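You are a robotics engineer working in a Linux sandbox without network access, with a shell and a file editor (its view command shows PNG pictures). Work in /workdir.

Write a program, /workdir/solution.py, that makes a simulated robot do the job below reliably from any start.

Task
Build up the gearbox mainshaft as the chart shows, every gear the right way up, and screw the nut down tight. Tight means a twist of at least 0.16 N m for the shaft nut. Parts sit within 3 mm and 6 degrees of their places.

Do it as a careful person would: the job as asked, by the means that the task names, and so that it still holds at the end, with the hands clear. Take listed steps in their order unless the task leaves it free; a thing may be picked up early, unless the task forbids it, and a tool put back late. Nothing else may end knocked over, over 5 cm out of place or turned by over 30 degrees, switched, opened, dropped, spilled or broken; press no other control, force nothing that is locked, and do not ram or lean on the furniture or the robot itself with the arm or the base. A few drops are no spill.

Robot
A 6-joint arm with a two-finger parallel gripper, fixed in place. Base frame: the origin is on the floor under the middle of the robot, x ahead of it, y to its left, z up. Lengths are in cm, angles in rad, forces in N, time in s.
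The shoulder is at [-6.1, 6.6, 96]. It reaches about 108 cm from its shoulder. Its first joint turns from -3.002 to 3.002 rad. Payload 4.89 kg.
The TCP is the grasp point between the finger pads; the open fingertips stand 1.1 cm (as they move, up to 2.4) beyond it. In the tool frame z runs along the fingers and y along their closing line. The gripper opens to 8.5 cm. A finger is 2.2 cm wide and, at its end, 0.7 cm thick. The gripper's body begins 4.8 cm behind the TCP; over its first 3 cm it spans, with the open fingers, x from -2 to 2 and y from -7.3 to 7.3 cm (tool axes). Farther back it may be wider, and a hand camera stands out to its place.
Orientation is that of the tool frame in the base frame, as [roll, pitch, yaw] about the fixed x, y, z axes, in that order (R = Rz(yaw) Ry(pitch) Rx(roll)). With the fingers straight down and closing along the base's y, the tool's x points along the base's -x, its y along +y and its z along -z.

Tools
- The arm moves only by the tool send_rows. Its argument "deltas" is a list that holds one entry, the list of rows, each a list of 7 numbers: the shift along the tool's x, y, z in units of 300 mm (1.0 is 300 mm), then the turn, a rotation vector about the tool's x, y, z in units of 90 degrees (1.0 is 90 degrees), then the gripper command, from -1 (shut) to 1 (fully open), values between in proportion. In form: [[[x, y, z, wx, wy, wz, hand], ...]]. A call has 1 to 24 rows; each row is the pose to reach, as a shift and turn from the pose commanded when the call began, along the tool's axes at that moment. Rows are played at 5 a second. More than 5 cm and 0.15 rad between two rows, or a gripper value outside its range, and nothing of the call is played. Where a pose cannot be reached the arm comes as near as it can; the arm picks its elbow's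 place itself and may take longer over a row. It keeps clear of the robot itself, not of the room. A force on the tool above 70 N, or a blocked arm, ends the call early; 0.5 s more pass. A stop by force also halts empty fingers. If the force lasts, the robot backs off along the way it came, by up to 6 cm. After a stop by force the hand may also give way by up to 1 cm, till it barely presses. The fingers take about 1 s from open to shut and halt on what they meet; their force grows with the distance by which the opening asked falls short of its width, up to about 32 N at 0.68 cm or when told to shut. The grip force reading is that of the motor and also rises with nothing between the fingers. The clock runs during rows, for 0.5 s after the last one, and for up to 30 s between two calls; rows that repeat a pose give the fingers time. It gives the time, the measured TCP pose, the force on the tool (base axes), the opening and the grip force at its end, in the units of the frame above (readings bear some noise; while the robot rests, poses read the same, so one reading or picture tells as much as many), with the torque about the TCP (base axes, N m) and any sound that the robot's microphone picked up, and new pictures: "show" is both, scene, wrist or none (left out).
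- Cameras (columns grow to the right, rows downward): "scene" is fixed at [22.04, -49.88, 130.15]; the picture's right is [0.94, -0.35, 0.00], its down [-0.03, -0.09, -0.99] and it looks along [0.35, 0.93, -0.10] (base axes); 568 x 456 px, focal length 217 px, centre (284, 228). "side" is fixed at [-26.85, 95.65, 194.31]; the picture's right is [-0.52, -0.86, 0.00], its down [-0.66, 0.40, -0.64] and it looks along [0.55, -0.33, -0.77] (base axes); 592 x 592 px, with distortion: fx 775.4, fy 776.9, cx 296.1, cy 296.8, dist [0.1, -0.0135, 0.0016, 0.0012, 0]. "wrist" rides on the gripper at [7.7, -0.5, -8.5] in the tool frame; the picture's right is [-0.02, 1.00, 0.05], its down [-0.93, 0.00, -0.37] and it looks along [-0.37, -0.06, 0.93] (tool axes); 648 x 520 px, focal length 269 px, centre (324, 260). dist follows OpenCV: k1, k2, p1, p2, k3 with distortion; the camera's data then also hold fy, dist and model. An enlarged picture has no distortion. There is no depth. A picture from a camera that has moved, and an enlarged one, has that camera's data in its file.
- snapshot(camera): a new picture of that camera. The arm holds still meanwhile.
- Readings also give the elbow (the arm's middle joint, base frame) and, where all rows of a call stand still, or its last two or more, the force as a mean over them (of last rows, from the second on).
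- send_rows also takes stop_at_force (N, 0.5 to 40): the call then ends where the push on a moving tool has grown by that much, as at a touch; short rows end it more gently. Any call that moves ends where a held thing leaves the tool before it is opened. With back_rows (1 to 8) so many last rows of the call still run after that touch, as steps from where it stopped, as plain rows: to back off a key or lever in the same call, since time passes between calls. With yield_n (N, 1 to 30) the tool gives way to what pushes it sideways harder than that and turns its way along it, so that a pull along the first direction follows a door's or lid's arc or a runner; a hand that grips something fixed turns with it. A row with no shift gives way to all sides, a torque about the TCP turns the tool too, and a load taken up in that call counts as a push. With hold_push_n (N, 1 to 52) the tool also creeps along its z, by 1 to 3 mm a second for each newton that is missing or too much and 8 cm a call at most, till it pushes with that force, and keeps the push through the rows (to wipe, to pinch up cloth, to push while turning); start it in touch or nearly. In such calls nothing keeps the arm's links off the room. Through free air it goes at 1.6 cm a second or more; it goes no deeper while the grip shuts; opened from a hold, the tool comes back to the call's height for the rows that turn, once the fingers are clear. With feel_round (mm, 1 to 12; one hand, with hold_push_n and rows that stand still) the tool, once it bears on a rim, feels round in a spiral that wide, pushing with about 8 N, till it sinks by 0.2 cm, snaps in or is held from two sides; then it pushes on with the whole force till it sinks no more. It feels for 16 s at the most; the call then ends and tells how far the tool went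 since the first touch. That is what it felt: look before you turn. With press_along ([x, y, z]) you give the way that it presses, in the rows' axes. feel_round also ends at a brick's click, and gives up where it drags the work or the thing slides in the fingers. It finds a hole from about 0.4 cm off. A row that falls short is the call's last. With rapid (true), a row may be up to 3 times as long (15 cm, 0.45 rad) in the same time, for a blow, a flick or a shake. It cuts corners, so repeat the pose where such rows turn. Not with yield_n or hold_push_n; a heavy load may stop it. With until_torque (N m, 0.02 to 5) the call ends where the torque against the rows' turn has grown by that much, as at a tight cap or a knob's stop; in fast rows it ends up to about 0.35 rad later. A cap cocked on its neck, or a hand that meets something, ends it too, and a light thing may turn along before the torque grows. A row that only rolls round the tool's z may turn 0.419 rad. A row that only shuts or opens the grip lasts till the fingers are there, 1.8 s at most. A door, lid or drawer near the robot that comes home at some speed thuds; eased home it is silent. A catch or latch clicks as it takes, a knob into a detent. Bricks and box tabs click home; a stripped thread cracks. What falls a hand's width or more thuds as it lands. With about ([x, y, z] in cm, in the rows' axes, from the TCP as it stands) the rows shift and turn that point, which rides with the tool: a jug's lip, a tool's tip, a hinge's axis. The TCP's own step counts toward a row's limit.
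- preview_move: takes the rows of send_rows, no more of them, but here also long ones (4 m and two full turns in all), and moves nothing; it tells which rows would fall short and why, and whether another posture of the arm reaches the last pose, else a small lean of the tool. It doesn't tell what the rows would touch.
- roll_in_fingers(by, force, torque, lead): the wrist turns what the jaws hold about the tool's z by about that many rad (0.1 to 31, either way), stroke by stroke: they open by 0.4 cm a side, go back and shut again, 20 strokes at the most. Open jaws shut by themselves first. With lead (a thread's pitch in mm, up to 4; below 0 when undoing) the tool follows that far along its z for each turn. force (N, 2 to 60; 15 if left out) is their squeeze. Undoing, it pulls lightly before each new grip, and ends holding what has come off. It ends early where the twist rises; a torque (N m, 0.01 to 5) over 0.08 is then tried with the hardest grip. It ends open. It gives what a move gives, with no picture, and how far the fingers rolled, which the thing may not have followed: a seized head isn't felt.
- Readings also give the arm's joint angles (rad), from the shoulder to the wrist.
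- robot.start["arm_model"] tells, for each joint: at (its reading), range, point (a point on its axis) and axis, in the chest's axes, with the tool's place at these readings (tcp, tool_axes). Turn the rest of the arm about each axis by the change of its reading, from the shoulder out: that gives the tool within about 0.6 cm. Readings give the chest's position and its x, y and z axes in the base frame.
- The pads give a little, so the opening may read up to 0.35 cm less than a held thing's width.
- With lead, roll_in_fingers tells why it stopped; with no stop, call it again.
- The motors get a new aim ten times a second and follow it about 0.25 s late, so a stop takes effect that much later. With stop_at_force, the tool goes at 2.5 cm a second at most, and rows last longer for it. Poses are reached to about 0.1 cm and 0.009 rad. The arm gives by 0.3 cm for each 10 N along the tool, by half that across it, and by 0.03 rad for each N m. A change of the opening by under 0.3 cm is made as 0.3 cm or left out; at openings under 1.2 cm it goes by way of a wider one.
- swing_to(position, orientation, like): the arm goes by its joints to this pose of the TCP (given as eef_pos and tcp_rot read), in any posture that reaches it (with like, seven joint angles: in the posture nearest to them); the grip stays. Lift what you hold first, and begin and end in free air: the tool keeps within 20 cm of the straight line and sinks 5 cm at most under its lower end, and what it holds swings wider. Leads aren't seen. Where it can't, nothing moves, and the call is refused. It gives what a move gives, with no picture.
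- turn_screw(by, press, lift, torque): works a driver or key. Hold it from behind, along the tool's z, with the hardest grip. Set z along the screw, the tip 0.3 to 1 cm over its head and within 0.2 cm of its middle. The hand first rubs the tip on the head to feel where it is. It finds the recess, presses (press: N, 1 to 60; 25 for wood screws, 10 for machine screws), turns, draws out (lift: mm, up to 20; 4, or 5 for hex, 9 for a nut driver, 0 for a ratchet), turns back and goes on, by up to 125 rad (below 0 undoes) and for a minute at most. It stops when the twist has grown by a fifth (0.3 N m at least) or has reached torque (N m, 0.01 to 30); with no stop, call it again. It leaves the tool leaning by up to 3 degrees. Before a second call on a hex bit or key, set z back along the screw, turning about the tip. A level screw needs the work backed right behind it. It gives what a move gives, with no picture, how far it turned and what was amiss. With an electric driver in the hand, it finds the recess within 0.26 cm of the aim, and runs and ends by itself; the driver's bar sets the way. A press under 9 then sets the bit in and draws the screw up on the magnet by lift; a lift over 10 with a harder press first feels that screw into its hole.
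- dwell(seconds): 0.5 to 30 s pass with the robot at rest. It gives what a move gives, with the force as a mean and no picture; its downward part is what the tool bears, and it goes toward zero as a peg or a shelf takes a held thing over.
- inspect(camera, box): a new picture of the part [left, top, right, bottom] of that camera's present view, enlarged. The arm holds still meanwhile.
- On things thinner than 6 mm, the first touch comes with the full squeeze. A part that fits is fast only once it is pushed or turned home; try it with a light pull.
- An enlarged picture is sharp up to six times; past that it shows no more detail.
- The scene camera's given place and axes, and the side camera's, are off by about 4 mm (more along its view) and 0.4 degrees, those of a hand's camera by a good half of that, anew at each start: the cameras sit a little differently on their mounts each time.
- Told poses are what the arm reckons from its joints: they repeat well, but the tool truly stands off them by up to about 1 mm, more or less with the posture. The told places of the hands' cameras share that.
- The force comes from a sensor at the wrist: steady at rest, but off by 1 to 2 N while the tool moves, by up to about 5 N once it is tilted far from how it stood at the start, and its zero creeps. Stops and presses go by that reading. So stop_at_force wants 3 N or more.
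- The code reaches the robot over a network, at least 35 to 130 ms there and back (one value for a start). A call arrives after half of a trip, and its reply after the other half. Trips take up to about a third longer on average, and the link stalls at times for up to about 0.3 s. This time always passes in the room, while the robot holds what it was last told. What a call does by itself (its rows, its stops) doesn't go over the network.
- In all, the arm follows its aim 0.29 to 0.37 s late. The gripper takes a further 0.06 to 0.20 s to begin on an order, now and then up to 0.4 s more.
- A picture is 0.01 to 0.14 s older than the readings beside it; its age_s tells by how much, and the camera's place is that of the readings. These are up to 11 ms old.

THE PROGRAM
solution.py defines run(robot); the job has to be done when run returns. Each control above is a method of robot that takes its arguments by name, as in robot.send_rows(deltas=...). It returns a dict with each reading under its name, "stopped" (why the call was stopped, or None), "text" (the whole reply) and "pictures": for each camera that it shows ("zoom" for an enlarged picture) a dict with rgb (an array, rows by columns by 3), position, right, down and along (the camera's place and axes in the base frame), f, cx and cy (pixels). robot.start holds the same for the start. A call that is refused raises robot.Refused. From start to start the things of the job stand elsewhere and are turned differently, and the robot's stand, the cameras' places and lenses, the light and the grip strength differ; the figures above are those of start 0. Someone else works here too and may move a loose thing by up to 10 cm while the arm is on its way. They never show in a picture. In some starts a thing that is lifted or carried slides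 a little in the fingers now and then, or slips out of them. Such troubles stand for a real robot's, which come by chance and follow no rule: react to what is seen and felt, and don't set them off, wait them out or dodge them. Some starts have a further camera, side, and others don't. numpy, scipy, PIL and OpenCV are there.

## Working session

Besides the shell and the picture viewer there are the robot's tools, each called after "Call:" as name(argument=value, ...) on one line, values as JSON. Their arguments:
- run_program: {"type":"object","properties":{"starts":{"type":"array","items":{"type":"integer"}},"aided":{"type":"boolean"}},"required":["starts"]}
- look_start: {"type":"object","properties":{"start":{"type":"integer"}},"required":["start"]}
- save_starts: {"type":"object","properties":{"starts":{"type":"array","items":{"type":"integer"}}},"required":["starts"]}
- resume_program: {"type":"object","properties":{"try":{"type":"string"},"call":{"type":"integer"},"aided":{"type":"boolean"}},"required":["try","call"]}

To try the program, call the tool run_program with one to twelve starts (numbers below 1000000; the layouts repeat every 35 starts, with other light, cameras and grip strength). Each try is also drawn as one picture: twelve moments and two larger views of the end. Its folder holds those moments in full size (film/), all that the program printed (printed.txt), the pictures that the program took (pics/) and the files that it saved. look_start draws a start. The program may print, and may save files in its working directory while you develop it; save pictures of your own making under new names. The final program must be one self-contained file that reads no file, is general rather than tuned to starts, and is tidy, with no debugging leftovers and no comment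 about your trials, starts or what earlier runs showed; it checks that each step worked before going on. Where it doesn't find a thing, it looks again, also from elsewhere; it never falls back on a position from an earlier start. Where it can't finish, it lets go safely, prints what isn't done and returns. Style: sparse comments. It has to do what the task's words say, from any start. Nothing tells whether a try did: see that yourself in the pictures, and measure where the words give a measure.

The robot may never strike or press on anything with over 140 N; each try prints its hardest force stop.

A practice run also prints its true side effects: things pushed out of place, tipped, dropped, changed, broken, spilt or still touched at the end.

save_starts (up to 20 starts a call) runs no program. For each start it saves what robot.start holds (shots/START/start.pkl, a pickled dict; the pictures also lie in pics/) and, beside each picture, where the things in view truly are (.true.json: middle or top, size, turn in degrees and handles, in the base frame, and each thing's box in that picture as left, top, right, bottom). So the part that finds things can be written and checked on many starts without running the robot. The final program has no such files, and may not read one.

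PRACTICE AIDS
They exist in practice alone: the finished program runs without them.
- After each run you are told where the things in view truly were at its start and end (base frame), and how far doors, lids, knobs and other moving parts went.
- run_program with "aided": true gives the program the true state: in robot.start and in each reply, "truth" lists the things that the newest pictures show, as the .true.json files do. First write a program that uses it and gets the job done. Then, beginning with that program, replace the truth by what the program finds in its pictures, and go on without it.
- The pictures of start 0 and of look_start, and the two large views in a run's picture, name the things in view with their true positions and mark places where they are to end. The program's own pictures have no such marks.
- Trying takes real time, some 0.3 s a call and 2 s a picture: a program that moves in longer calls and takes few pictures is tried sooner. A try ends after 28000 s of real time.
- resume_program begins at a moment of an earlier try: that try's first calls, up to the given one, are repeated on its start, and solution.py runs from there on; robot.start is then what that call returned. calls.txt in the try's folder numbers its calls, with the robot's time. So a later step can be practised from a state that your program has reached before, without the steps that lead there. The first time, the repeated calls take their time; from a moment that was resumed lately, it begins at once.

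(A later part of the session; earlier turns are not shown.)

```bash
cd /workdir; cut -c1-300 runs/006_start0/printed.txt
```

```text
===== 1 large bearing clear 1.79 lean 10 da -30
   7.8 down | p [56.46 78.05 75.95] err [ 0.01 -0.07 -0.04] rerr [-0.003  0.003  0.002] F [-1.  -0.3  0.9] T [0.04, -0.13, 0.03] w 7.26 g 0.0  []
  10.3 shut | p [56.45 78.06 75.98] err [-0.   -0.06 -0.01] rerr [0.    0.002 0.004] F [-0.8 -0.3  2.5] T [0.1, -0.03, 0.02] w 5.81 g 31.5  []
  12.2 lifted | p [56.41 78.07 81.93] err [-0.04 -0.05 -0.06] rerr [-0.002  0.003  0.002] F [-0.6 -0.4 -1.4] T [0.04, -0.1, -0.02] w 5.81 g 31.1  []
  15.8 over | p [ 62.    51.31 106.6 ] err [-0.01 -0.03 -0.08] rerr [-0.004 -0.001  0.002] F [-0.7 -0.5 -1.1] T [-0.05, -0.07, -0.02] w 5.81 g 31.2  []
  17.1 above | p [ 61.99  51.32 104.25] err [-0.02 -0.05 -0.01] rerr [-0.003 -0.001  0.002] F [-0.6 -0.4 -1.2] T [0.04, -0.1, 0.02] w 5.81 g 31.5  []
  20.4 threaded | p [ 62.04  51.38 100.19] err [ 0.03  0.01 -0.07] rerr [-0.004 -0.001  0.002] F [-1.  -0.2 -1.2] T [0.04, -0.13, 0.02] w 5.81 g 31.4  []
  22.5 open | p [ 62.04  51.38 100.19] err [ 0.03  0.01 -0.07] rerr [-0.004 -0.001  0.002] F [-1.  -0.3  0. ] T [0.02, -0.17, 0.01] w 7.18 g 0.1  []
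[('large bearing', [0.1, -0.0], [78.2, 79.6], 0)]
  23.9 left | p [ 62.    51.38 108.22] err [-0.01  0.01 -0.04] rerr [-0.004 -0.001  0.002] F [-0.5 -0.1  0.2] T [0.03, -0.08, 0.0] w 7.18 g 0.1  []
===== 2 thrust washer clear 1.51 lean 0 da -30
  30.7 down | p [34.16 77.27 76.7 ] err [-0.04 -0.03 -0.03] rerr [ 0.003 -0.003  0.002] F [-0.2 -0.4  0.2] T [0.06, -0.03, 0.02] w 6.19 g 0.1  []
  33.0 shut | p [34.19 77.31 76.74] err [-0.01  0.01  0.01] rerr [-0.    -0.     0.002] F [-0.1 -0.1  1.9] T [-0.01, 0.06, 0.01] w 4.79 g 31.9  []
  35.0 lifted | p [34.2  77.31 82.68] err [ 0.    0.01 -0.05] rerr [-0.001 -0.001  0.002] F [-0.2 -0.4 -0.7] T [0.07, -0.03, -0.01] w 4.79 g 31.1  []
  39.4 over | p [ 62.2   51.52 106.22] err [-0.01 -0.02 -0.02] rerr [-0.001 -0.004 -0.002] F [ 0.  -0.1 -0.8] T [0.03, -0.01, 0.02] w 4.75 g 30.5  []
  40.7 above | p [ 62.2   51.52 103.73] err [-0.01 -0.04 -0.03] rerr [-0.001 -0.004 -0.002] F [-0.1  0.1 -0.7] T [0.01, -0.04, 0.01] w 4.75 g 30.7  []
  44.0 threaded | p [62.22 51.55 99.74] err [ 0.01 -0.01 -0.02] rerr [-0.001 -0.004 -0.002] F [ 0.  -0.  -0.2] T [0.04, 0.0, 0.03] w 4.75 g 30.8  []
  45.9 open | p [62.22 51.55 99.75] err [ 0.01 -0.01 -0.01] rerr [-0.001 -0.004 -0.002] F [-0.  -0.1  0.3] T [0.01, -0.03, 0.03] w 6.23 g 0.0  ['heard: thud']
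[('thrust washer', [0.1, -0.0], [86.9, 88.7], 16)]
  47.3 left | p [ 62.22  51.56 107.72] err [ 0.01 -0.   -0.04] rerr [-0.001 -0.004 -0.002] F [-0.6 -0.4  0.1] T [0.07, -0.07, -0.01] w 6.23 g 0.0  []
===== 3 gear bush clear 2.52 lean 0 da 0
  54.6 down | p [27.33 81.52 77.15] err [ 0.03  0.02 -0.07] rerr [-0.002 -0.001  0.002] F [-1.  -0.4  0.3] T [0.06, -0.14, 0.02] w 4.83 g 0.0  []
  56.9 shut | p [27.33 81.52 77.16] err [ 0.03  0.02 -0.06] rerr [-0.002 -0.001  0.   ] F [-1.1 -0.2  0.3] T [0.03, -0.17, 0.01] w 3.38 g 32.3  []
  58.8 lifted | p [27.33 81.54 83.18] err [ 0.03  0.04 -0.04] rerr [-0.002 -0.001  0.   ] F [-0.5 -0.5 -0.7] T [0.06, -0.06, -0.01] w 3.38 g 32.2  []
  63.2 over | p [ 62.23  51.51 107.81] err [-0.02 -0.01 -0.05] rerr [-0.003 -0.002  0.002] F [-0.2 -0.6 -0.6] T [0.02, -0.08, 0.01] w 3.38 g 31.5  []
  64.5 above | p [ 62.25  51.51 105.4 ] err [-0.02 -0.03 -0.01] rerr [-0.003 -0.002  0.002] F [-0.1 -0.1 -0.4] T [0.08, -0.08, 0.02] w 3.38 g 31.6  []
  67.8 threaded | p [ 62.26  51.52 101.39] err [-0.01 -0.02 -0.02] rerr [-0.003 -0.002  0.002] F [-0.2  0.1 -0.6] T [-0.02, -0.06, 0.03] w 3.38 g 31.4  []
  69.9 open | p [ 62.26  51.53 101.39] err [-0.01 -0.01 -0.02] rerr [-0.003 -0.002  0.002] F [-0.4  0.2  0.1] T [-0.01, -0.03, 0.02] w 4.83 g 0.0  ['heard: thud']
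[('gear bush', [0.1, -0.0], [80.0, 83.4], 0)]
  71.3 left | p [ 62.26  51.57 109.37] err [-0.01  0.03 -0.04] rerr [-0.003 -0.002  0.002] F [ 0.1 -0.2 -0.1] T [0.03, 0.01, -0.01] w 4.83 g 0.1  []
===== 4 first gear clear 4.32 lean 0 da 0
  77.4 down | p [73.01 39.7  78.36] err [0.01 0.   0.03] rerr [-0.003 -0.001  0.001] F [0.  0.  0.4] T [0.01, 0.0, 0.01] w 5.93 g 0.0  []
  79.7 shut | p [72.99 39.73 78.4 ] err [-0.01  0.03  0.07] rerr [-0.001 -0.002  0.001] F [-0.2  0.5  2.5] T [-0.09, -0.03, 0.01] w 4.48 g 31.5  []
  81.6 lifted | p [73.   39.68 84.28] err [ 0.   -0.02 -0.05] rerr [-0.003 -0.003  0.001] F [-0.2  0.  -6.5] T [-0.04, 0.0, -0.01] w 4.48 g 31.6  []
  85.2 over | p [ 62.23  51.62 109.05] err [ 0.01  0.06 -0.05] rerr [-0.001  0.005  0.002] F [-0.4  0.1 -6.5] T [0.1, 0.0, 0.0] w 4.48 g 31.3  []
  86.5 above | p [ 62.2   51.52 106.61] err [-0.03  0.02 -0.04] rerr [-0.001  0.004  0.   ] F [ 0.5 -0.1 -6.5] T [0.08, 0.04, 0.01] w 4.48 g 31.7  []
  89.8 threaded | p [ 62.23  51.5  102.61] err [ 0.    0.   -0.04] rerr [-0.002  0.006  0.   ] F [-0.   0.1 -6.2] T [0.01, -0.01, 0.02] w 4.48 g 31.1  []
  91.9 open | p [ 62.23  51.5  102.61] err [ 0.    0.   -0.04] rerr [-0.002  0.006  0.   ] F [ 0.1 -0.2 -0.3] T [0.05, 0.02, 0.01] w 5.93 g 0.0  ['heard: thud']
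[('first gear', [0.1, -0.1], [80.0, 83.4], 0)]
  93.3 left | p [ 62.24  51.51 110.68] err [0.01 0.01 0.03] rerr [-0.001  0.004  0.   ] F [ 0.3  0.  -0.3] T [0.01, 0.05, -0.01] w 5.93 g 0.1  []
===== 5 baulk ring clear 1.84 lean 0 da 0
 100.0 down | p [45.49 73.63 75.82] err [-0.01  0.03 -0.04] rerr [ 0.001  0.001 -0.001] F [-0.1  0.   0.7] T [0.02, 0.0, 0.02] w 6.73 g 0.0  []
 102.3 shut | p [45.49 73.64 75.85] err [-0.01  0.04 -0.01] rerr [ 0.001  0.001 -0.001] F [ 0.2 -0.1  2.1] T [0.07, 0.09, 0.02] w 5.28 g 31.7  []
 104.2 lifted | p [45.48 73.61 81.84] err [-0.02  0.01 -0.02] rerr [ 0.001  0.001 -0.001] F [ 0.1 -0.2 -0.2] T [0.03, 0.0, 0.0] w 5.28 g 31.7  []
 108.2 over | p [ 62.25  51.6  106.5 ] err [ 0.03  0.03 -0.05] rerr [-0.003  0.002 -0.002] F [ 0.4 -0.2 -0.2] T [0.06, 0.0, 0.01] w 5.28 g 30.6  []
 109.6 above | p [ 62.22  51.51 104.08] err [ 0.02 -0.04 -0.02] rerr [-0.003  0.002 -0.002] F [ 0.4  0.1 -0.2] T [0.03, 0.04, 0.01] w 5.28 g 31.6  []
 112.9 threaded | p [ 62.22  51.53 100.1 ] err [ 0.02 -0.02  0.  ] rerr [-0.003  0.002 -0.002] F [ 0.2 -0.3  0.1] T [0.04, 0.04, 0.02] w 5.28 g 31.1  []
 115.0 open | p [ 62.22  51.53 100.11] err [ 0.02 -0.02  0.01] rerr [-0.003  0.002 -0.002] F [ 0.2 -0.4  0.5] T [0.07, 0.03, 0.03] w 6.69 g 0.0  ['heard: thud']
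[('baulk ring', [0.1, -0.1], [82.5, 83.4], 0)]
 116.4 left | p [ 62.2   51.53 108.05] err [ 0.   -0.02 -0.05] rerr [-0.002  0.001 -0.002] F [ 0.  -0.4 -0.4] T [0.06, 0.02, -0.01] w 6.69 g 0.1  []
===== 6 synchro hub clear 4.53 lean 0 da 0
 123.0 down | p [47.58 64.69 75.63] err [-0.02 -0.01 -0.05] rerr [ 0.002 -0.004 -0.004] F [0.  0.  0.5] T [0.01, 0.01, 0.02] w 7.87 g 0.0  []
 125.6 shut | p [47.57 64.7  75.66] err [-0.03  0.   -0.02] rerr [ 0.    -0.005 -0.004] F [ 0.1 -0.   0.9] T [0.08, 0.03, 0.0] w 6.38 g 31.0  []
 127.5 lifted | p [47.57 64.69 81.62] err [-0.03 -0.01 -0.06] rerr [ 0.    -0.005 -0.004] F [-0.  -0.3 -2.4] T [0.03, 0.01, 0.0] w 6.38 g 31.1  []
 131.1 over | p [ 62.16  51.54 106.31] err [-0.04  0.   -0.05] rerr [-0.002  0.002  0.002] F [-0.1 -0.3 -2.6] T [0.01, -0.09, 0.0] w 6.35 g 30.8  []
 132.4 above | p [ 62.27  51.51 103.84] err [ 0.02 -0.03 -0.07] rerr [-0.002  0.002  0.002] F [ 0.3 -0.2 -2.6] T [0.07, -0.02, 0.03] w 6.35 g 31.1  []
 135.7 threaded | p [62.23 51.58 99.88] err [-0.02  0.04 -0.03] rerr [-0.002  0.002  0.002] F [ 0.1  0.2 -2.1] T [-0.01, -0.01, 0.03] w 6.35 g 30.9  []
 137.6 open | p [62.22 51.58 99.88] err [-0.03  0.04 -0.03] rerr [-0.002  0.002  0.002] F [ 0.1 -0.1  0.1] T [0.04, 0.01, 0.03] w 7.83 g 0.0  ['heard: thud']
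[('synchro hub', [0.1, -0.0], [83.1, 84.9], 0)]
 139.0 left | p [ 62.2   51.52 107.94] err [-0.05 -0.02  0.03] rerr [-0.001  0.001  0.002] F [0.3 0.2 0.4] T [-0.01, 0.04, -0.01] w 7.83 g 0.1  []
===== 7 baulk ring clear 2.10 lean 0 da 0
 146.3 down | p [82.88 14.64 75.83] err [-0.02 -0.06 -0.03] rerr [0.004 0.003 0.003] F [ 0.  -0.1  0.7] T [0.02, 0.0, 0.02] w 6.73 g 0.0  []
 148.6 shut | p [82.88 14.63 75.86] err [-0.02 -0.07  0.  ] rerr [0.004 0.003 0.003] F [-0.2 -0.2  1. ] T [0.02, -0.05, 0.02] w 5.28 g 30.9  []
 150.5 lifted | p [82.88 14.65 81.88] err [-0.02 -0.05  0.02] rerr [0.004 0.003 0.003] F [-0.3 -0.3  0.1] T [0.07, -0.03, -0.01] w 5.28 g 31.6  []
 155.1 over | p [ 62.22  51.45 106.5 ] err [-0.01 -0.01 -0.06] rerr [0.001 0.001 0.   ] F [-0.2 -0.1 -0. ] T [0.03, -0.01, 0.01] w 5.28 g 31.6  []
 156.4 above | p [ 62.21  51.46 104.07] err [-0.03 -0.01 -0.05] rerr [0.001 0.001 0.   ] F [ 0.2 -0.2  0. ] T [0.04, -0.01, 0.02] w 5.28 g 31.9  []
 159.7 threaded | p [ 62.24  51.46 100.09] err [-0.   -0.01 -0.03] rerr [0.001 0.001 0.   ] F [ 0.2 -0.3  0.4] T [0.1, 0.04, 0.01] w 5.28 g 31.2  []
 161.7 open | p [ 62.24  51.47 100.09] err [-0.   -0.   -0.03] rerr [0.001 0.001 0.   ] F [ 0.2 -0.4  0.9] T [0.08, 0.01, 0.01] w 6.69 g 0.1  ['heard: thud']
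[('baulk ring', [0.1, -0.1], [82.5, 83.4], 0), ('baulk ring', [-0.1, 0.1], [84.6, 85.4], 0)]
 163.0 left | p [ 62.24  51.47 108.07] err [-0.   -0.   -0.05] rerr [0.001 0.001 0.   ] F [-0.2  0.1  0.4] T [0.0, -0.01, -0.01] w 6.69 g 0.1  []
===== 8 gear bush clear 8.67 lean 0 da 0
 169.4 down | p [41.13 53.73 77.18] err [ 0.03  0.03 -0.04] rerr [-0.003  0.003  0.002] F [0.2 0.  0.5] T [0.0, 0.03, 0.02] w 4.75 g 0.1  []
 171.8 shut | p [41.13 53.73 77.19] err [ 0.03  0.03 -0.03] rerr [-0.003  0.003  0.002] F [ 0.2 -0.2  0.7] T [0.0, -0.02, 0.02] w 3.34 g 31.9  []
 173.7 lifted | p [41.08 53.71 83.17] err [-0.02  0.01 -0.05] rerr [-0.003  0.003  0.002] F [-0.3 -0.2 -0.1] T [0.03, -0.01, -0.01] w 3.34 g 32.0  []
 177.2 over | p [ 62.27  51.56 107.8 ] err [ 0.03  0.02 -0.09] rerr [-0.001 -0.001 -0.002] F [ 0.2 -0.2 -0. ] T [-0.02, -0.03, 0.02] w 3.34 g 31.7  []
 178.6 above | p [ 62.13  51.49 105.46] err [-0.09 -0.04 -0.02] rerr [-0.001 -0.001 -0.002] F [ 0.2 -0.1 -0.4] T [0.0, 0.0, 0.02] w 3.34 g 32.2  []
 181.9 threaded | p [ 62.21  51.58 101.42] err [-0.01  0.05 -0.06] rerr [-0.001 -0.001 -0.002] F [ 0.  -0.5  0. ] T [0.1, 0.01, 0.02] w 3.34 g 31.8  []
 184.0 open | p [ 62.21  51.58 101.42] err [-0.01  0.05 -0.06] rerr [-0.001 -0.001 -0.002] F [ 0.  -0.6  0.8] T [0.1, 0.01, 0.02] w 4.83 g 0.0  []
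[('gear bush', [0.1, -0.0], [80.0, 83.4], 0), ('gear bush', [0.1, -0.0], [84.6, 88.0], 0)]
 185.4 left | p [ 62.21  51.61 109.4 ] err [-0.01  0.08 -0.08] rerr [-0.001 -0.001 -0.002] F [ 0.  -0.1  0.1] T [0.02, -0.01, -0.01] w 4.83 g 0.1  []
===== 9 second gear clear 6.98 lean 0 da 0
 191.4 down | p [61.86 32.8  78.6 ] err [-0.04  0.   -0.01] rerr [-0.003 -0.003  0.002] F [-0.6 -0.2  0.9] T [0.04, -0.08, 0.02] w 6.04 g 0.0  []
 193.7 shut | p [61.87 32.8  78.6 ] err [-0.03  0.   -0.01] rerr [-0.003 -0.003  0.002] F [-0.4 -0.2  1. ] T [0.08, -0.07, 0.03] w 4.56 g 32.1  []
 195.6 lifted | p [61.86 32.76 84.59] err [-0.04 -0.04 -0.02] rerr [-0.003 -0.003  0.002] F [-0.4 -0.2 -4.7] T [0.02, -0.05, -0.02] w 4.56 g 31.3  []
 197.5 over | p [ 65.7   42.03 106.79] err [0. 0. 0.] rerr [0. 0. 0.] F [-0.6 -0.3  0.5] T [0.06, -0.09, 0.0] w 0.19 g 0.8 stopped in row 7: the held thing left the tool; the commanded pose is now the measured one ['heard: thud', 'stopped in row 7: the held thing left the tool; the commanded pose is
 199.3 above | p [ 62.21  51.55 106.82] err [0.   0.01 0.02] rerr [ 0.001  0.003 -0.   ] F [-0.  -0.3  1. ] T [0.18, 0.01, 0.01] w 0.0 g 26.1  []
 202.1 threaded | p [ 62.2   51.58 104.01] err [0. 0. 0.] rerr [0. 0. 0.] F [ 0.2 -0.1  1.7] T [0.05, 0.0, 0.03] w 0.0 g 25.9 stopped in row 11: the force on the tool changed by as much as was asked; the commanded po ["stopped in row 11: the force on the tool changed by as much as was asked; the com
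 204.8 open | p [ 62.2   51.58 104.01] err [0. 0. 0.] rerr [0. 0. 0.] F [-0.  -0.2  0.9] T [0.05, 0.02, 0.02] w 6.04 g 0.1  []
[]
 206.2 left | p [ 62.21  51.58 112.  ] err [ 0.01  0.   -0.01] rerr [ 0.001 -0.002 -0.   ] F [-0.1 -0.2  0.3] T [0.04, -0.01, 0.0] w 6.04 g 0.0  []
===== 10 thrust washer clear 1.49 lean 0 da -30
 212.7 down | p [40.27 80.71 76.66] err [ 0.07  0.01 -0.07] rerr [ 0.001 -0.006 -0.006] F [-0.3 -0.3  1.1] T [0.06, -0.04, 0.03] w 6.04 g 0.0  []
 215.1 shut | p [40.26 80.71 76.67] err [ 0.06  0.01 -0.06] rerr [ 0.001 -0.005  0.001] F [-0.6 -0.2  1. ] T [0.05, -0.04, 0.02] w 4.75 g 31.7  []
 217.0 lifted | p [40.28 80.74 82.66] err [ 0.08  0.04 -0.07] rerr [ 0.001 -0.005  0.001] F [-0.2 -0.3  0.5] T [0.02, -0.03, -0.01] w 4.75 g 31.7  []
 221.3 over | p [ 62.32  51.52 106.17] err [ 0.03 -0.03  0.  ] rerr [ 0.    -0.001  0.   ] F [-0.   0.1  0.1] T [0.0, -0.07, 0.02] w 4.75 g 30.7  []
 222.7 above | p [ 62.26  51.52 103.65] err [ 0.01 -0.05 -0.02] rerr [ 0.001 -0.002 -0.002] F [-0.3 -0.1 -0.2] T [0.03, -0.06, 0.03] w 4.75 g 31.1  []
 226.0 threaded | p [62.24 51.56 99.66] err [-0.01 -0.01 -0.01] rerr [ 0.001 -0.002 -0.002] F [-0.3 -0.2  0.6] T [0.05, -0.08, 0.01] w 4.75 g 30.7  []
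 228.1 open | p [62.24 51.56 99.66] err [-0.01 -0.01 -0.01] rerr [ 0.001 -0.002 -0.002] F [-0.3 -0.2  1. ] T [0.07, -0.06, 0.02] w 6.23 g 0.0  ['heard: thud']
[('thrust washer', [0.1, -0.0], [79.6, 80.0], 0), ('thrust washer', [-0.0, -0.0], [88.0, 88.4], 0)]
 229.4 left | p [ 62.26  51.58 107.67] err [0.01 0.01 0.  ] rerr [ 0.001 -0.002 -0.002] F [-0.1 -0.5  0.5] T [0.08, -0.02, 0.0] w 6.23 g 0.0  []
===== 11 third gear clear 4.38 lean 10 da 0
 235.3 down | p [88.73 43.85 77.51] err [ 0.05 -0.03  0.04] rerr [-0.    -0.004 -0.002] F [-0.7  0.1  1.4] T [-0.01, -0.06, 0.02] w 5.36 g 0.0  []
 237.6 shut | p [88.76 43.87 77.52] err [ 0.08 -0.01  0.05] rerr [ 0.002 -0.003 -0.002] F [-1.1 -0.2  1.4] T [0.01, -0.15, 0.02] w 3.95 g 31.4  []
 239.6 lifted | p [88.75 43.86 83.51] err [ 0.07 -0.02  0.04] rerr [ 0.001 -0.001 -0.002] F [-0.8 -0.3 -2.4] T [0.02, -0.06, -0.01] w 3.95 g 31.4  []
 243.1 over | p [ 62.    51.36 108.2 ] err [-0.02  0.   -0.02] rerr [-0.002 -0.002 -0.002] F [-1.1 -0.5 -2.5] T [0.07, -0.05, 0.01] w 3.95 g 31.3  []
 244.4 above | p [ 62.01  51.38 105.71] err [-0.03  0.01 -0.03] rerr [-0.001 -0.003 -0.002] F [-0.3 -0.1 -2.7] T [0.02, -0.06, 0.02] w 3.95 g 31.3  []
 247.8 threaded | p [ 62.1   51.38 101.71] err [ 0.06  0.01 -0.03] rerr [-0.001 -0.003 -0.002] F [-0.5 -0.  -2.4] T [-0.01, 0.0, 0.02] w 3.95 g 31.1  []
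 249.9 open | p [ 62.09  51.38 101.72] err [ 0.05  0.01 -0.02] rerr [-0.001 -0.003 -0.002] F [-0.5 -0.   0.6] T [0.03, -0.06, 0.01] w 5.32 g 0.1  []
[('third gear', [0.1, -0.0], [88.4, 90.6], 0)]
 251.2 left | p [ 62.1   51.38 109.75] err [0.06 0.01 0.01] rerr [-0.002 -0.002 -0.002] F [-0.6 -0.3  0.9] T [0.05, -0.06, -0.01] w 5.32 g 0.0  []
===== 12 wide spacer clear -0.38 lean 20 da -10
 257.4 down | p [54.41 48.32 76.48] err [ 0.08 -0.03  0.  ] rerr [ 0.002 -0.001 -0.   ] F [-1.3 -0.3  2. ] T [0.02, -0.08, 0.01] w 4.64 g 0.0  []
 259.8 shut | p [54.4  48.32 76.49] err [ 0.07 -0.03  0.01] rerr [ 0.003 -0.003 -0.   ] F [-1.3 -0.2  2.2] T [0.0, -0.08, 0.02] w 3.15 g 31.5  []
 261.3 lifted | p [54.42 48.32 82.43] err [0. 0. 0.] rerr [0. 0. 0.] F [-1.7 -0.2  1.4] T [-0.02, -0.19, -0.04] w 0.0 g 17.9 stopped in row 6: the held thing left the tool; the commanded pose is now the measured one ['stopped in row 6: the held thing left the tool; the commanded pose is now the meas
 264.9 over | p [ 61.79  51.18 107.22] err [ 0.01 -0.01  0.03] rerr [-0.001 -0.     0.001] F [-0.9  0.2  1.6] T [-0.05, -0.1, -0.01] w 0.0 g 25.7  []
 266.2 above | p [ 61.76  51.17 104.64] err [-0.   -0.02 -0.02] rerr [-0.001 -0.     0.001] F [-0.9 -0.   1.4] T [0.01, -0.06, 0.01] w 0.0 g 25.8  []
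 267.8 threaded | p [ 61.74  51.15 104.09] err [0. 0. 0.] rerr [0. 0. 0.] F [-1.3  0.   2.7] T [-0.01, -0.12, 0.0] w 0.0 g 26.2 stopped in row 5: the force on the tool changed by as much as was asked; the commanded pos ["stopped in row 5: the force on the tool changed by as much as was asked; the co
 270.3 open | p [ 61.76  51.2  104.08] err [ 0.02  0.05 -0.01] rerr [0. 0. 0.] F [-1.  -0.2  1.6] T [-0.01, -0.08, 0.0] w 4.64 g 0.0  []
[]
 271.6 left | p [ 61.71  51.18 112.05] err [-0.03  0.03 -0.04] rerr [0. 0. 0.] F [-1.2  0.1  1. ] T [-0.03, -0.12, -0.03] w 4.64 g 0.1  []
===== 13 fourth gear clear 1.58 lean 20 da 10
 277.8 down | p [60.75 64.98 77.56] err [0.03 0.13 0.  ] rerr [-0.    -0.    -0.001] F [-0.9  0.4  1.3] T [-0.09, -0.1, -0.01] w 5.32 g 0.0  []
 280.1 shut | p [60.74 64.98 77.56] err [0.02 0.13 0.  ] rerr [-0.    -0.    -0.001] F [-1.   0.   1.5] T [0.0, -0.06, 0.0] w 3.99 g 31.7  []
 282.0 lifted | p [60.77 64.95 83.53] err [ 0.05  0.1  -0.03] rerr [-0.001  0.002 -0.002] F [-0.7 -0.2 -1.4] T [-0.01, -0.01, 0.0] w 3.99 g 31.9  []
 285.6 over | p [ 61.89  51.45 108.24] err [-0.01  0.05 -0.02] rerr [0.    0.    0.001] F [-1.1  0.1 -1.2] T [-0.14, -0.14, -0.07] w 3.99 g 31.7  []
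 286.9 above | p [ 61.91  51.4  105.75] err [-0.01  0.05 -0.03] rerr [0.    0.    0.001] F [-1.   0.2 -1.4] T [-0.07, -0.09, -0.01] w 3.99 g 31.9  []
 290.2 threaded | p [ 61.91  51.47 101.75] err [-0.01  0.12 -0.03] rerr [0.001 0.001 0.001] F [-0.9  0.1 -0.8] T [-0.06, -0.07, 0.0] w 3.99 g 32.1  []
 292.4 open | p [ 61.92  51.45 101.75] err [-0.    0.1  -0.03] rerr [0.001 0.001 0.001] F [-0.8 -0.1  1.3] T [-0.02, -0.03, 0.01] w 5.36 g 0.1  []
[('fourth gear', [0.1, -0.0], [90.6, 92.8], 0)]
 293.7 left | p [ 61.89  51.39 109.75] err [-0.03  0.04 -0.03] rerr [0.001 0.001 0.001] F [-1.1  0.   1.2] T [-0.02, -0.1, -0.02] w 5.36 g 0.1  []
===== 14 blue shim clear 0.92 lean 10 da -20
 300.2 down | p [46.43 84.62 77.02] err [ 0.11  0.12 -0.01] rerr [ 0.004 -0.003  0.   ] F [-0.3  0.2  1.5] T [-0.03, 0.0, 0.02] w 5.36 g 0.1  []
 302.7 shut | p [46.43 84.61 77.03] err [ 0.11  0.11 -0.  ] rerr [ 0.004 -0.003  0.   ] F [-0.2  0.3  1.7] T [-0.03, -0.01, 0.02] w 3.8 g 31.4  []
 304.6 lifted | p [46.44 84.64 83.03] err [ 0.12  0.14 -0.  ] rerr [-0.003 -0.002 -0.001] F [-0.5 -0.2  0.8] T [0.0, -0.04, 0.01] w 3.8 g 31.9  []
 308.6 over | p [ 62.01  51.36 106.39] err [-0.04 -0.1  -0.14] rerr [0.006 0.002 0.001] F [-0.7 -0.5  0.9] T [0.01, -0.06, 0.01] w 3.76 g 32.0  []
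 309.9 above | p [ 62.04  51.44 104.04] err [-0.06 -0.11 -0.13] rerr [0.006 0.002 0.001] F [-0.7  0.2  0.9] T [0.0, -0.1, 0.03] w 3.76 g 31.7  []
 313.2 threaded | p [ 62.01  51.46 100.09] err [-0.09 -0.09 -0.08] rerr [0.006 0.002 0.001] F [-0.7  0.1  1.2] T [-0.02, -0.06, 0.02] w 3.76 g 31.9  []
 315.3 open | p [ 62.01  51.46 100.09] err [-0.09 -0.09 -0.08] rerr [0.006 0.002 0.001] F [-0.7  0.1  1.4] T [-0.02, -0.07, 0.01] w 5.17 g 0.0  []
[('blue shim', [0.1, -0.0], [94.5, 96.0], 16)]
 316.7 left | p [ 62.04  51.46 108.02] err [-0.06 -0.09 -0.15] rerr [0.006 0.002 0.001] F [-0.5  0.3  1. ] T [-0.04, -0.04, -0.01] w 5.17 g 0.1  []
===== 15 small bearing clear -0.53 lean 20 da 120
 325.3 down | p [71.85 54.54 76.32] err [ 0.08 -0.1   0.03] rerr [ 0.002  0.001 -0.006] F [1.2 0.1 0.2] T [-0.02, 0.14, 0.07] w 6.16 g 0.1  []
 327.8 shut | p [71.86 54.54 76.34] err [ 0.09 -0.1   0.05] rerr [ 0.002  0.001 -0.006] F [1.2 0.2 0.4] T [-0.06, 0.19, 0.07] w 4.67 g 31.2  []
 329.7 lifted | p [71.88 54.54 82.31] err [ 0.11 -0.1   0.02] rerr [-0.005  0.     0.001] F [ 1.2 -0.7 -0.7] T [0.06, 0.23, 0.02] w 4.67 g 31.7  []
 334.9 over | p [ 61.46  51.19 107.01] err [-0.18 -0.02 -0.03] rerr [ 0.004 -0.003 -0.001] F [-0.8  0.2  0.8] T [-0.08, -0.05, -0.02] w 4.67 g 31.5  []
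 336.2 above | p [ 61.7   51.22 104.56] err [-0.12  0.01 -0.01] rerr [ 0.004 -0.006 -0.002] F [-1.   0.1  0.8] T [-0.05, -0.02, 0.0] w 4.67 g 31.5  []
 339.5 threaded | p [ 61.7   51.18 100.55] err [-0.12 -0.03 -0.02] rerr [ 0.005 -0.005 -0.001] F [-1.4  0.3  0.9] T [-0.09, -0.12, -0.02] w 4.67 g 31.3  []
 341.6 open | p [ 61.7   51.19 100.55] err [-0.12 -0.02 -0.02] rerr [ 0.005 -0.005 -0.001] F [-1.4  0.3  1.7] T [-0.08, -0.11, -0.02] w 6.16 g 0.1  []
[('small bearing', [-0.1, -0.1], [94.7, 97.4], 16)]
 343.0 left | p [ 61.68  51.2  108.51] err [-0.14 -0.01 -0.06] rerr [ 0.004 -0.006 -0.002] F [-1.4 -0.3  1.5] T [0.0, -0.13, -0.02] w 6.16 g 0.0  []
===== 16 narrow spacer clear 2.45 lean 0 da 0
 349.5 down | p [37.86 70.84 76.34] err [-0.04 -0.06  0.11] rerr [-0.001  0.005 -0.002] F [ 0.1 -0.4  1.4] T [0.06, 0.01, 0.02] w 4.14 g 0.2  []
 351.8 shut | p [37.86 70.84 76.34] err [-0.04 -0.06  0.11] rerr [-0.001  0.005 -0.002] F [ 0.2 -0.3  1.4] T [0.06, 0.0, 0.02] w 2.77 g 32.3  []
 353.7 lifted | p [37.88 70.86 82.32] err [-0.02 -0.04  0.09] rerr [-0.001  0.005 -0.002] F [-0.2 -0.1  0.1] T [-0.01, -0.03, -0.02] w 2.77 g 31.8  []
 357.7 over | p [ 62.19  51.44 107.1 ] err [ 0.04 -0.05  0.06] rerr [-0.002  0.005 -0.004] F [ 0.4 -0.3  0.4] T [0.0, 0.03, 0.01] w 2.77 g 31.8  []
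 359.0 above | p [ 62.13  51.54 104.53] err [ 0.02 -0.01  0.05] rerr [-0.002  0.005 -0.004] F [ 0.3 -0.   0.2] T [0.08, 0.01, 0.02] w 2.77 g 32.3  []
 362.3 threaded | p [ 62.28  51.54 100.61] err [ 0.17 -0.01  0.13] rerr [ 0.001  0.    -0.003] F [3.5 2.2 2.3] T [0.14, -0.19, 0.04] w 2.77 g 32.2  []
 364.9 open | p [ 62.28  51.54 100.58] err [ 0.17 -0.01  0.1 ] rerr [ 0.001  0.    -0.003] F [-0.5 -0.4  1. ] T [0.09, -0.05, 0.03] w 4.22 g 0.0  []
[('narrow spacer', [0.1, -0.0], [96.9, 98.1], 5)]
 366.2 left | p [ 62.17  51.53 108.49] err [ 0.06 -0.02  0.01] rerr [ 0.001  0.    -0.003] F [-0.3 -0.3  0.2] T [0.05, -0.04, 0.0] w 4.22 g 0.0  []
===== 17 fifth gear clear 3.10 lean 0 da 0
 372.6 down | p [78.47 30.28 77.41] err [-0.13 -0.17  0.02] rerr [ 0.001  0.005 -0.002] F [-0.1 -0.2  1. ] T [0.05, -0.02, 0.02] w 4.6 g 0.0  []
 374.9 shut | p [78.48 30.36 77.41] err [-0.12 -0.09  0.02] rerr [ 0.001  0.005 -0.002] F [0.3 0.4 1. ] T [0.11, 0.04, 0.01] w 3.15 g 31.9  []
 376.8 lifted | p [78.52 30.37 83.41] err [-0.08 -0.08  0.02] rerr [ 0.001  0.005 -0.002] F [-0.1 -0.  -1.2] T [0.04, 0.01, -0.01] w 3.15 g 31.9  []
 380.8 over | p [ 62.14  51.37 108.17] err [ 0.02 -0.03  0.06] rerr [ 0.002  0.004 -0.003] F [-0.2 -0.  -1.2] T [0.07, 0.04, 0.01] w 3.15 g 31.7  []
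 382.1 above | p [ 62.08  51.42 105.59] err [-0.03 -0.01  0.04] rerr [ 0.002  0.004 -0.003] F [ 0.2  0.3 -1.3] T [-0.02, -0.01, 0.02] w 3.15 g 31.6  []
 384.0 threaded | p [ 62.08  51.41 104.02] err [0. 0. 0.] rerr [0. 0. 0.] F [ 0.6 -0.5  2.4] T [-0.02, 0.02, 0.01] w 0.0 g 25.4 stopped in row 7: the held thing left the tool; the commanded pose is now the measured one ['stopped in row 7: the held thing left the tool; the commanded pose is now the m
 386.5 open | p [ 62.06  51.42 104.02] err [-0.02  0.01  0.  ] rerr [ 0.001 -0.002  0.002] F [ 0.3 -0.1  1. ] T [0.02, 0.02, 0.01] w 4.64 g 0.0  []
[]
 387.9 left | p [ 62.07  51.47 112.03] err [-0.01  0.06  0.01] rerr [ 0.001 -0.002  0.002] F [-0.1  0.1  0.7] T [-0.01, -0.01, -0.01] w 4.64 g 0.0  []
===== 18 lock washer clear 0.62 lean 0 da 30
 394.4 down | p [78.67 21.14 76.88] err [ 0.07  0.09 -0.08] rerr [0. 0. 0.] F [-0.1 -0.4  1.1] T [0.08, -0.01, 0.04] w 4.33 g 0.0  []
 396.7 shut | p [78.67 21.13 76.88] err [ 0.07  0.08 -0.08] rerr [0. 0. 0.] F [ 0.  -0.3  1.1] T [0.05, 0.01, 0.04] w 2.96 g 31.8  []
 398.6 lifted | p [78.67 21.11 82.85] err [ 0.07  0.06 -0.11] rerr [0. 0. 0.] F [-0.2  0.   0.6] T [0.02, 0.02, -0.01] w 2.96 g 31.7  []
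 402.8 over | p [ 62.29  51.64 106.36] err [-0.    0.03 -0.02] rerr [ 0.007 -0.001  0.002] F [-0.3  0.2  0.9] T [0.04, -0.01, 0.0] w 2.96 g 31.6  []
 404.1 above | p [ 62.27  51.51 103.88] err [-0.03 -0.05 -0.02] rerr [ 0.007 -0.001  0.002] F [0.2 0.1 0.8] T [-0.01, 0.01, 0.02] w 2.96 g 31.7  []
 406.2 threaded | p [ 62.29  51.59 102.45] err [0. 0. 0.] rerr [0. 0. 0.] F [0.  0.2 2.1] T [-0.02, -0.08, 0.02] w 2.96 g 32.6 stopped in row 7: the force on the tool changed by as much as was asked; the commanded pos ["stopped in row 7: the force on the tool changed by as much as was asked; the com
 408.3 open | p [ 62.3   51.6  102.45] err [0.01 0.01 0.  ] rerr [-0.007  0.004 -0.001] F [-0.2  0.1  1.2] T [-0.03, -0.03, 0.01] w 4.37 g 0.1  []
[]
 409.6 left | p [ 62.31  51.61 110.41] err [ 0.02  0.02 -0.04] rerr [-0.007  0.001 -0.001] F [-0.3 -0.3  0.4] T [0.04, -0.04, 0.0] w 4.37 g 0.1  []
```

View /workdir/runs/006_start0/film.png

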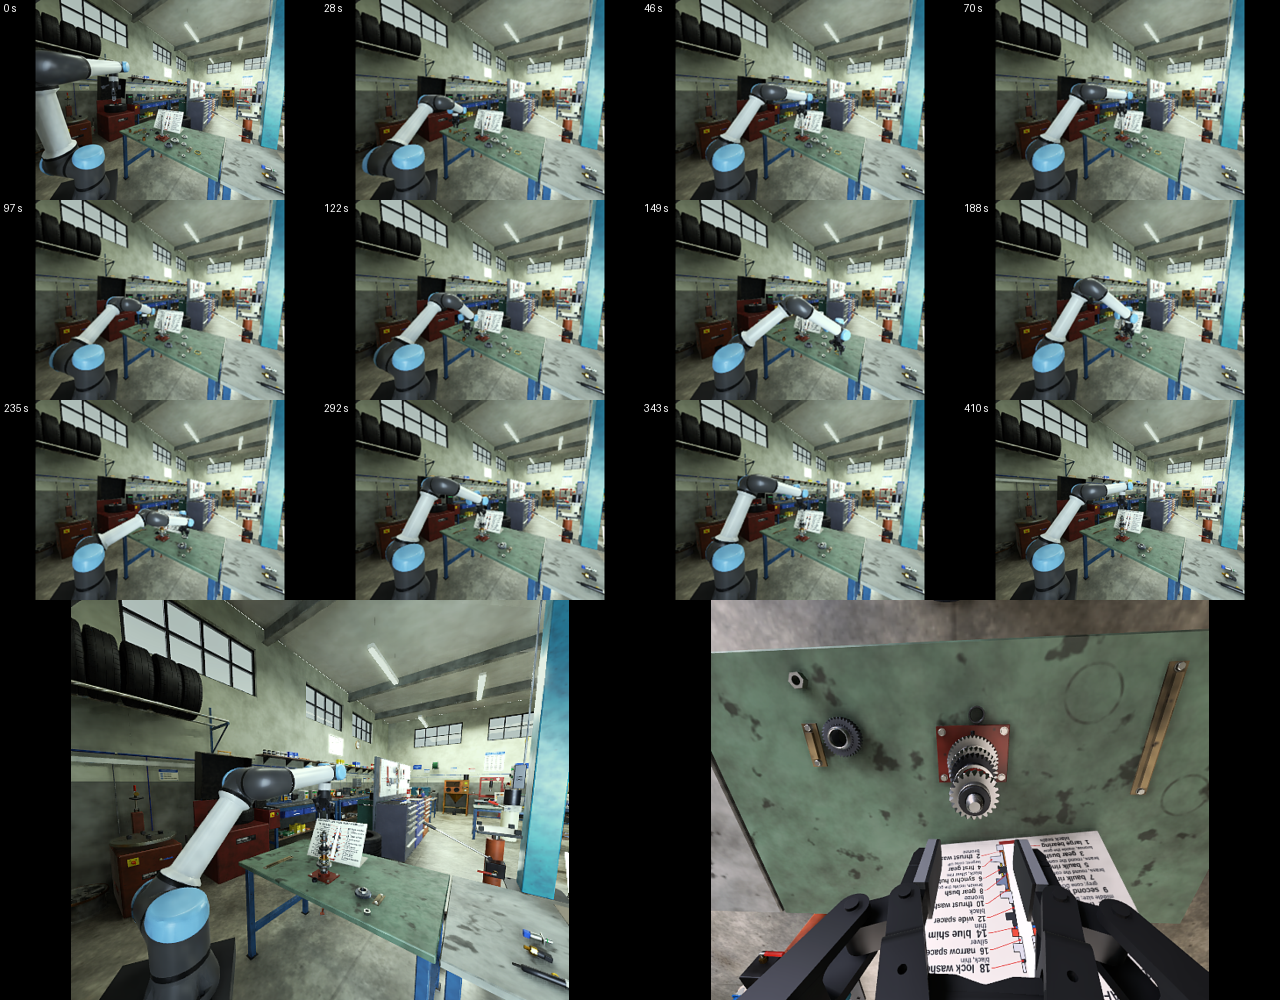

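```bash
cd /workdir; ls dev; R=runs/006_start0; python3 dev/u.py pics/m.png 6 0.5 $(ls $R/pics/*zoom.png); python3 dev/u.py pics/m2.png 4 0.6 $(ls $R/pics/*wrist.png | sed -n 2,9p)
```

```text
base.py
exp1.py
meas.py
motion.py
ov.py
u.py
```

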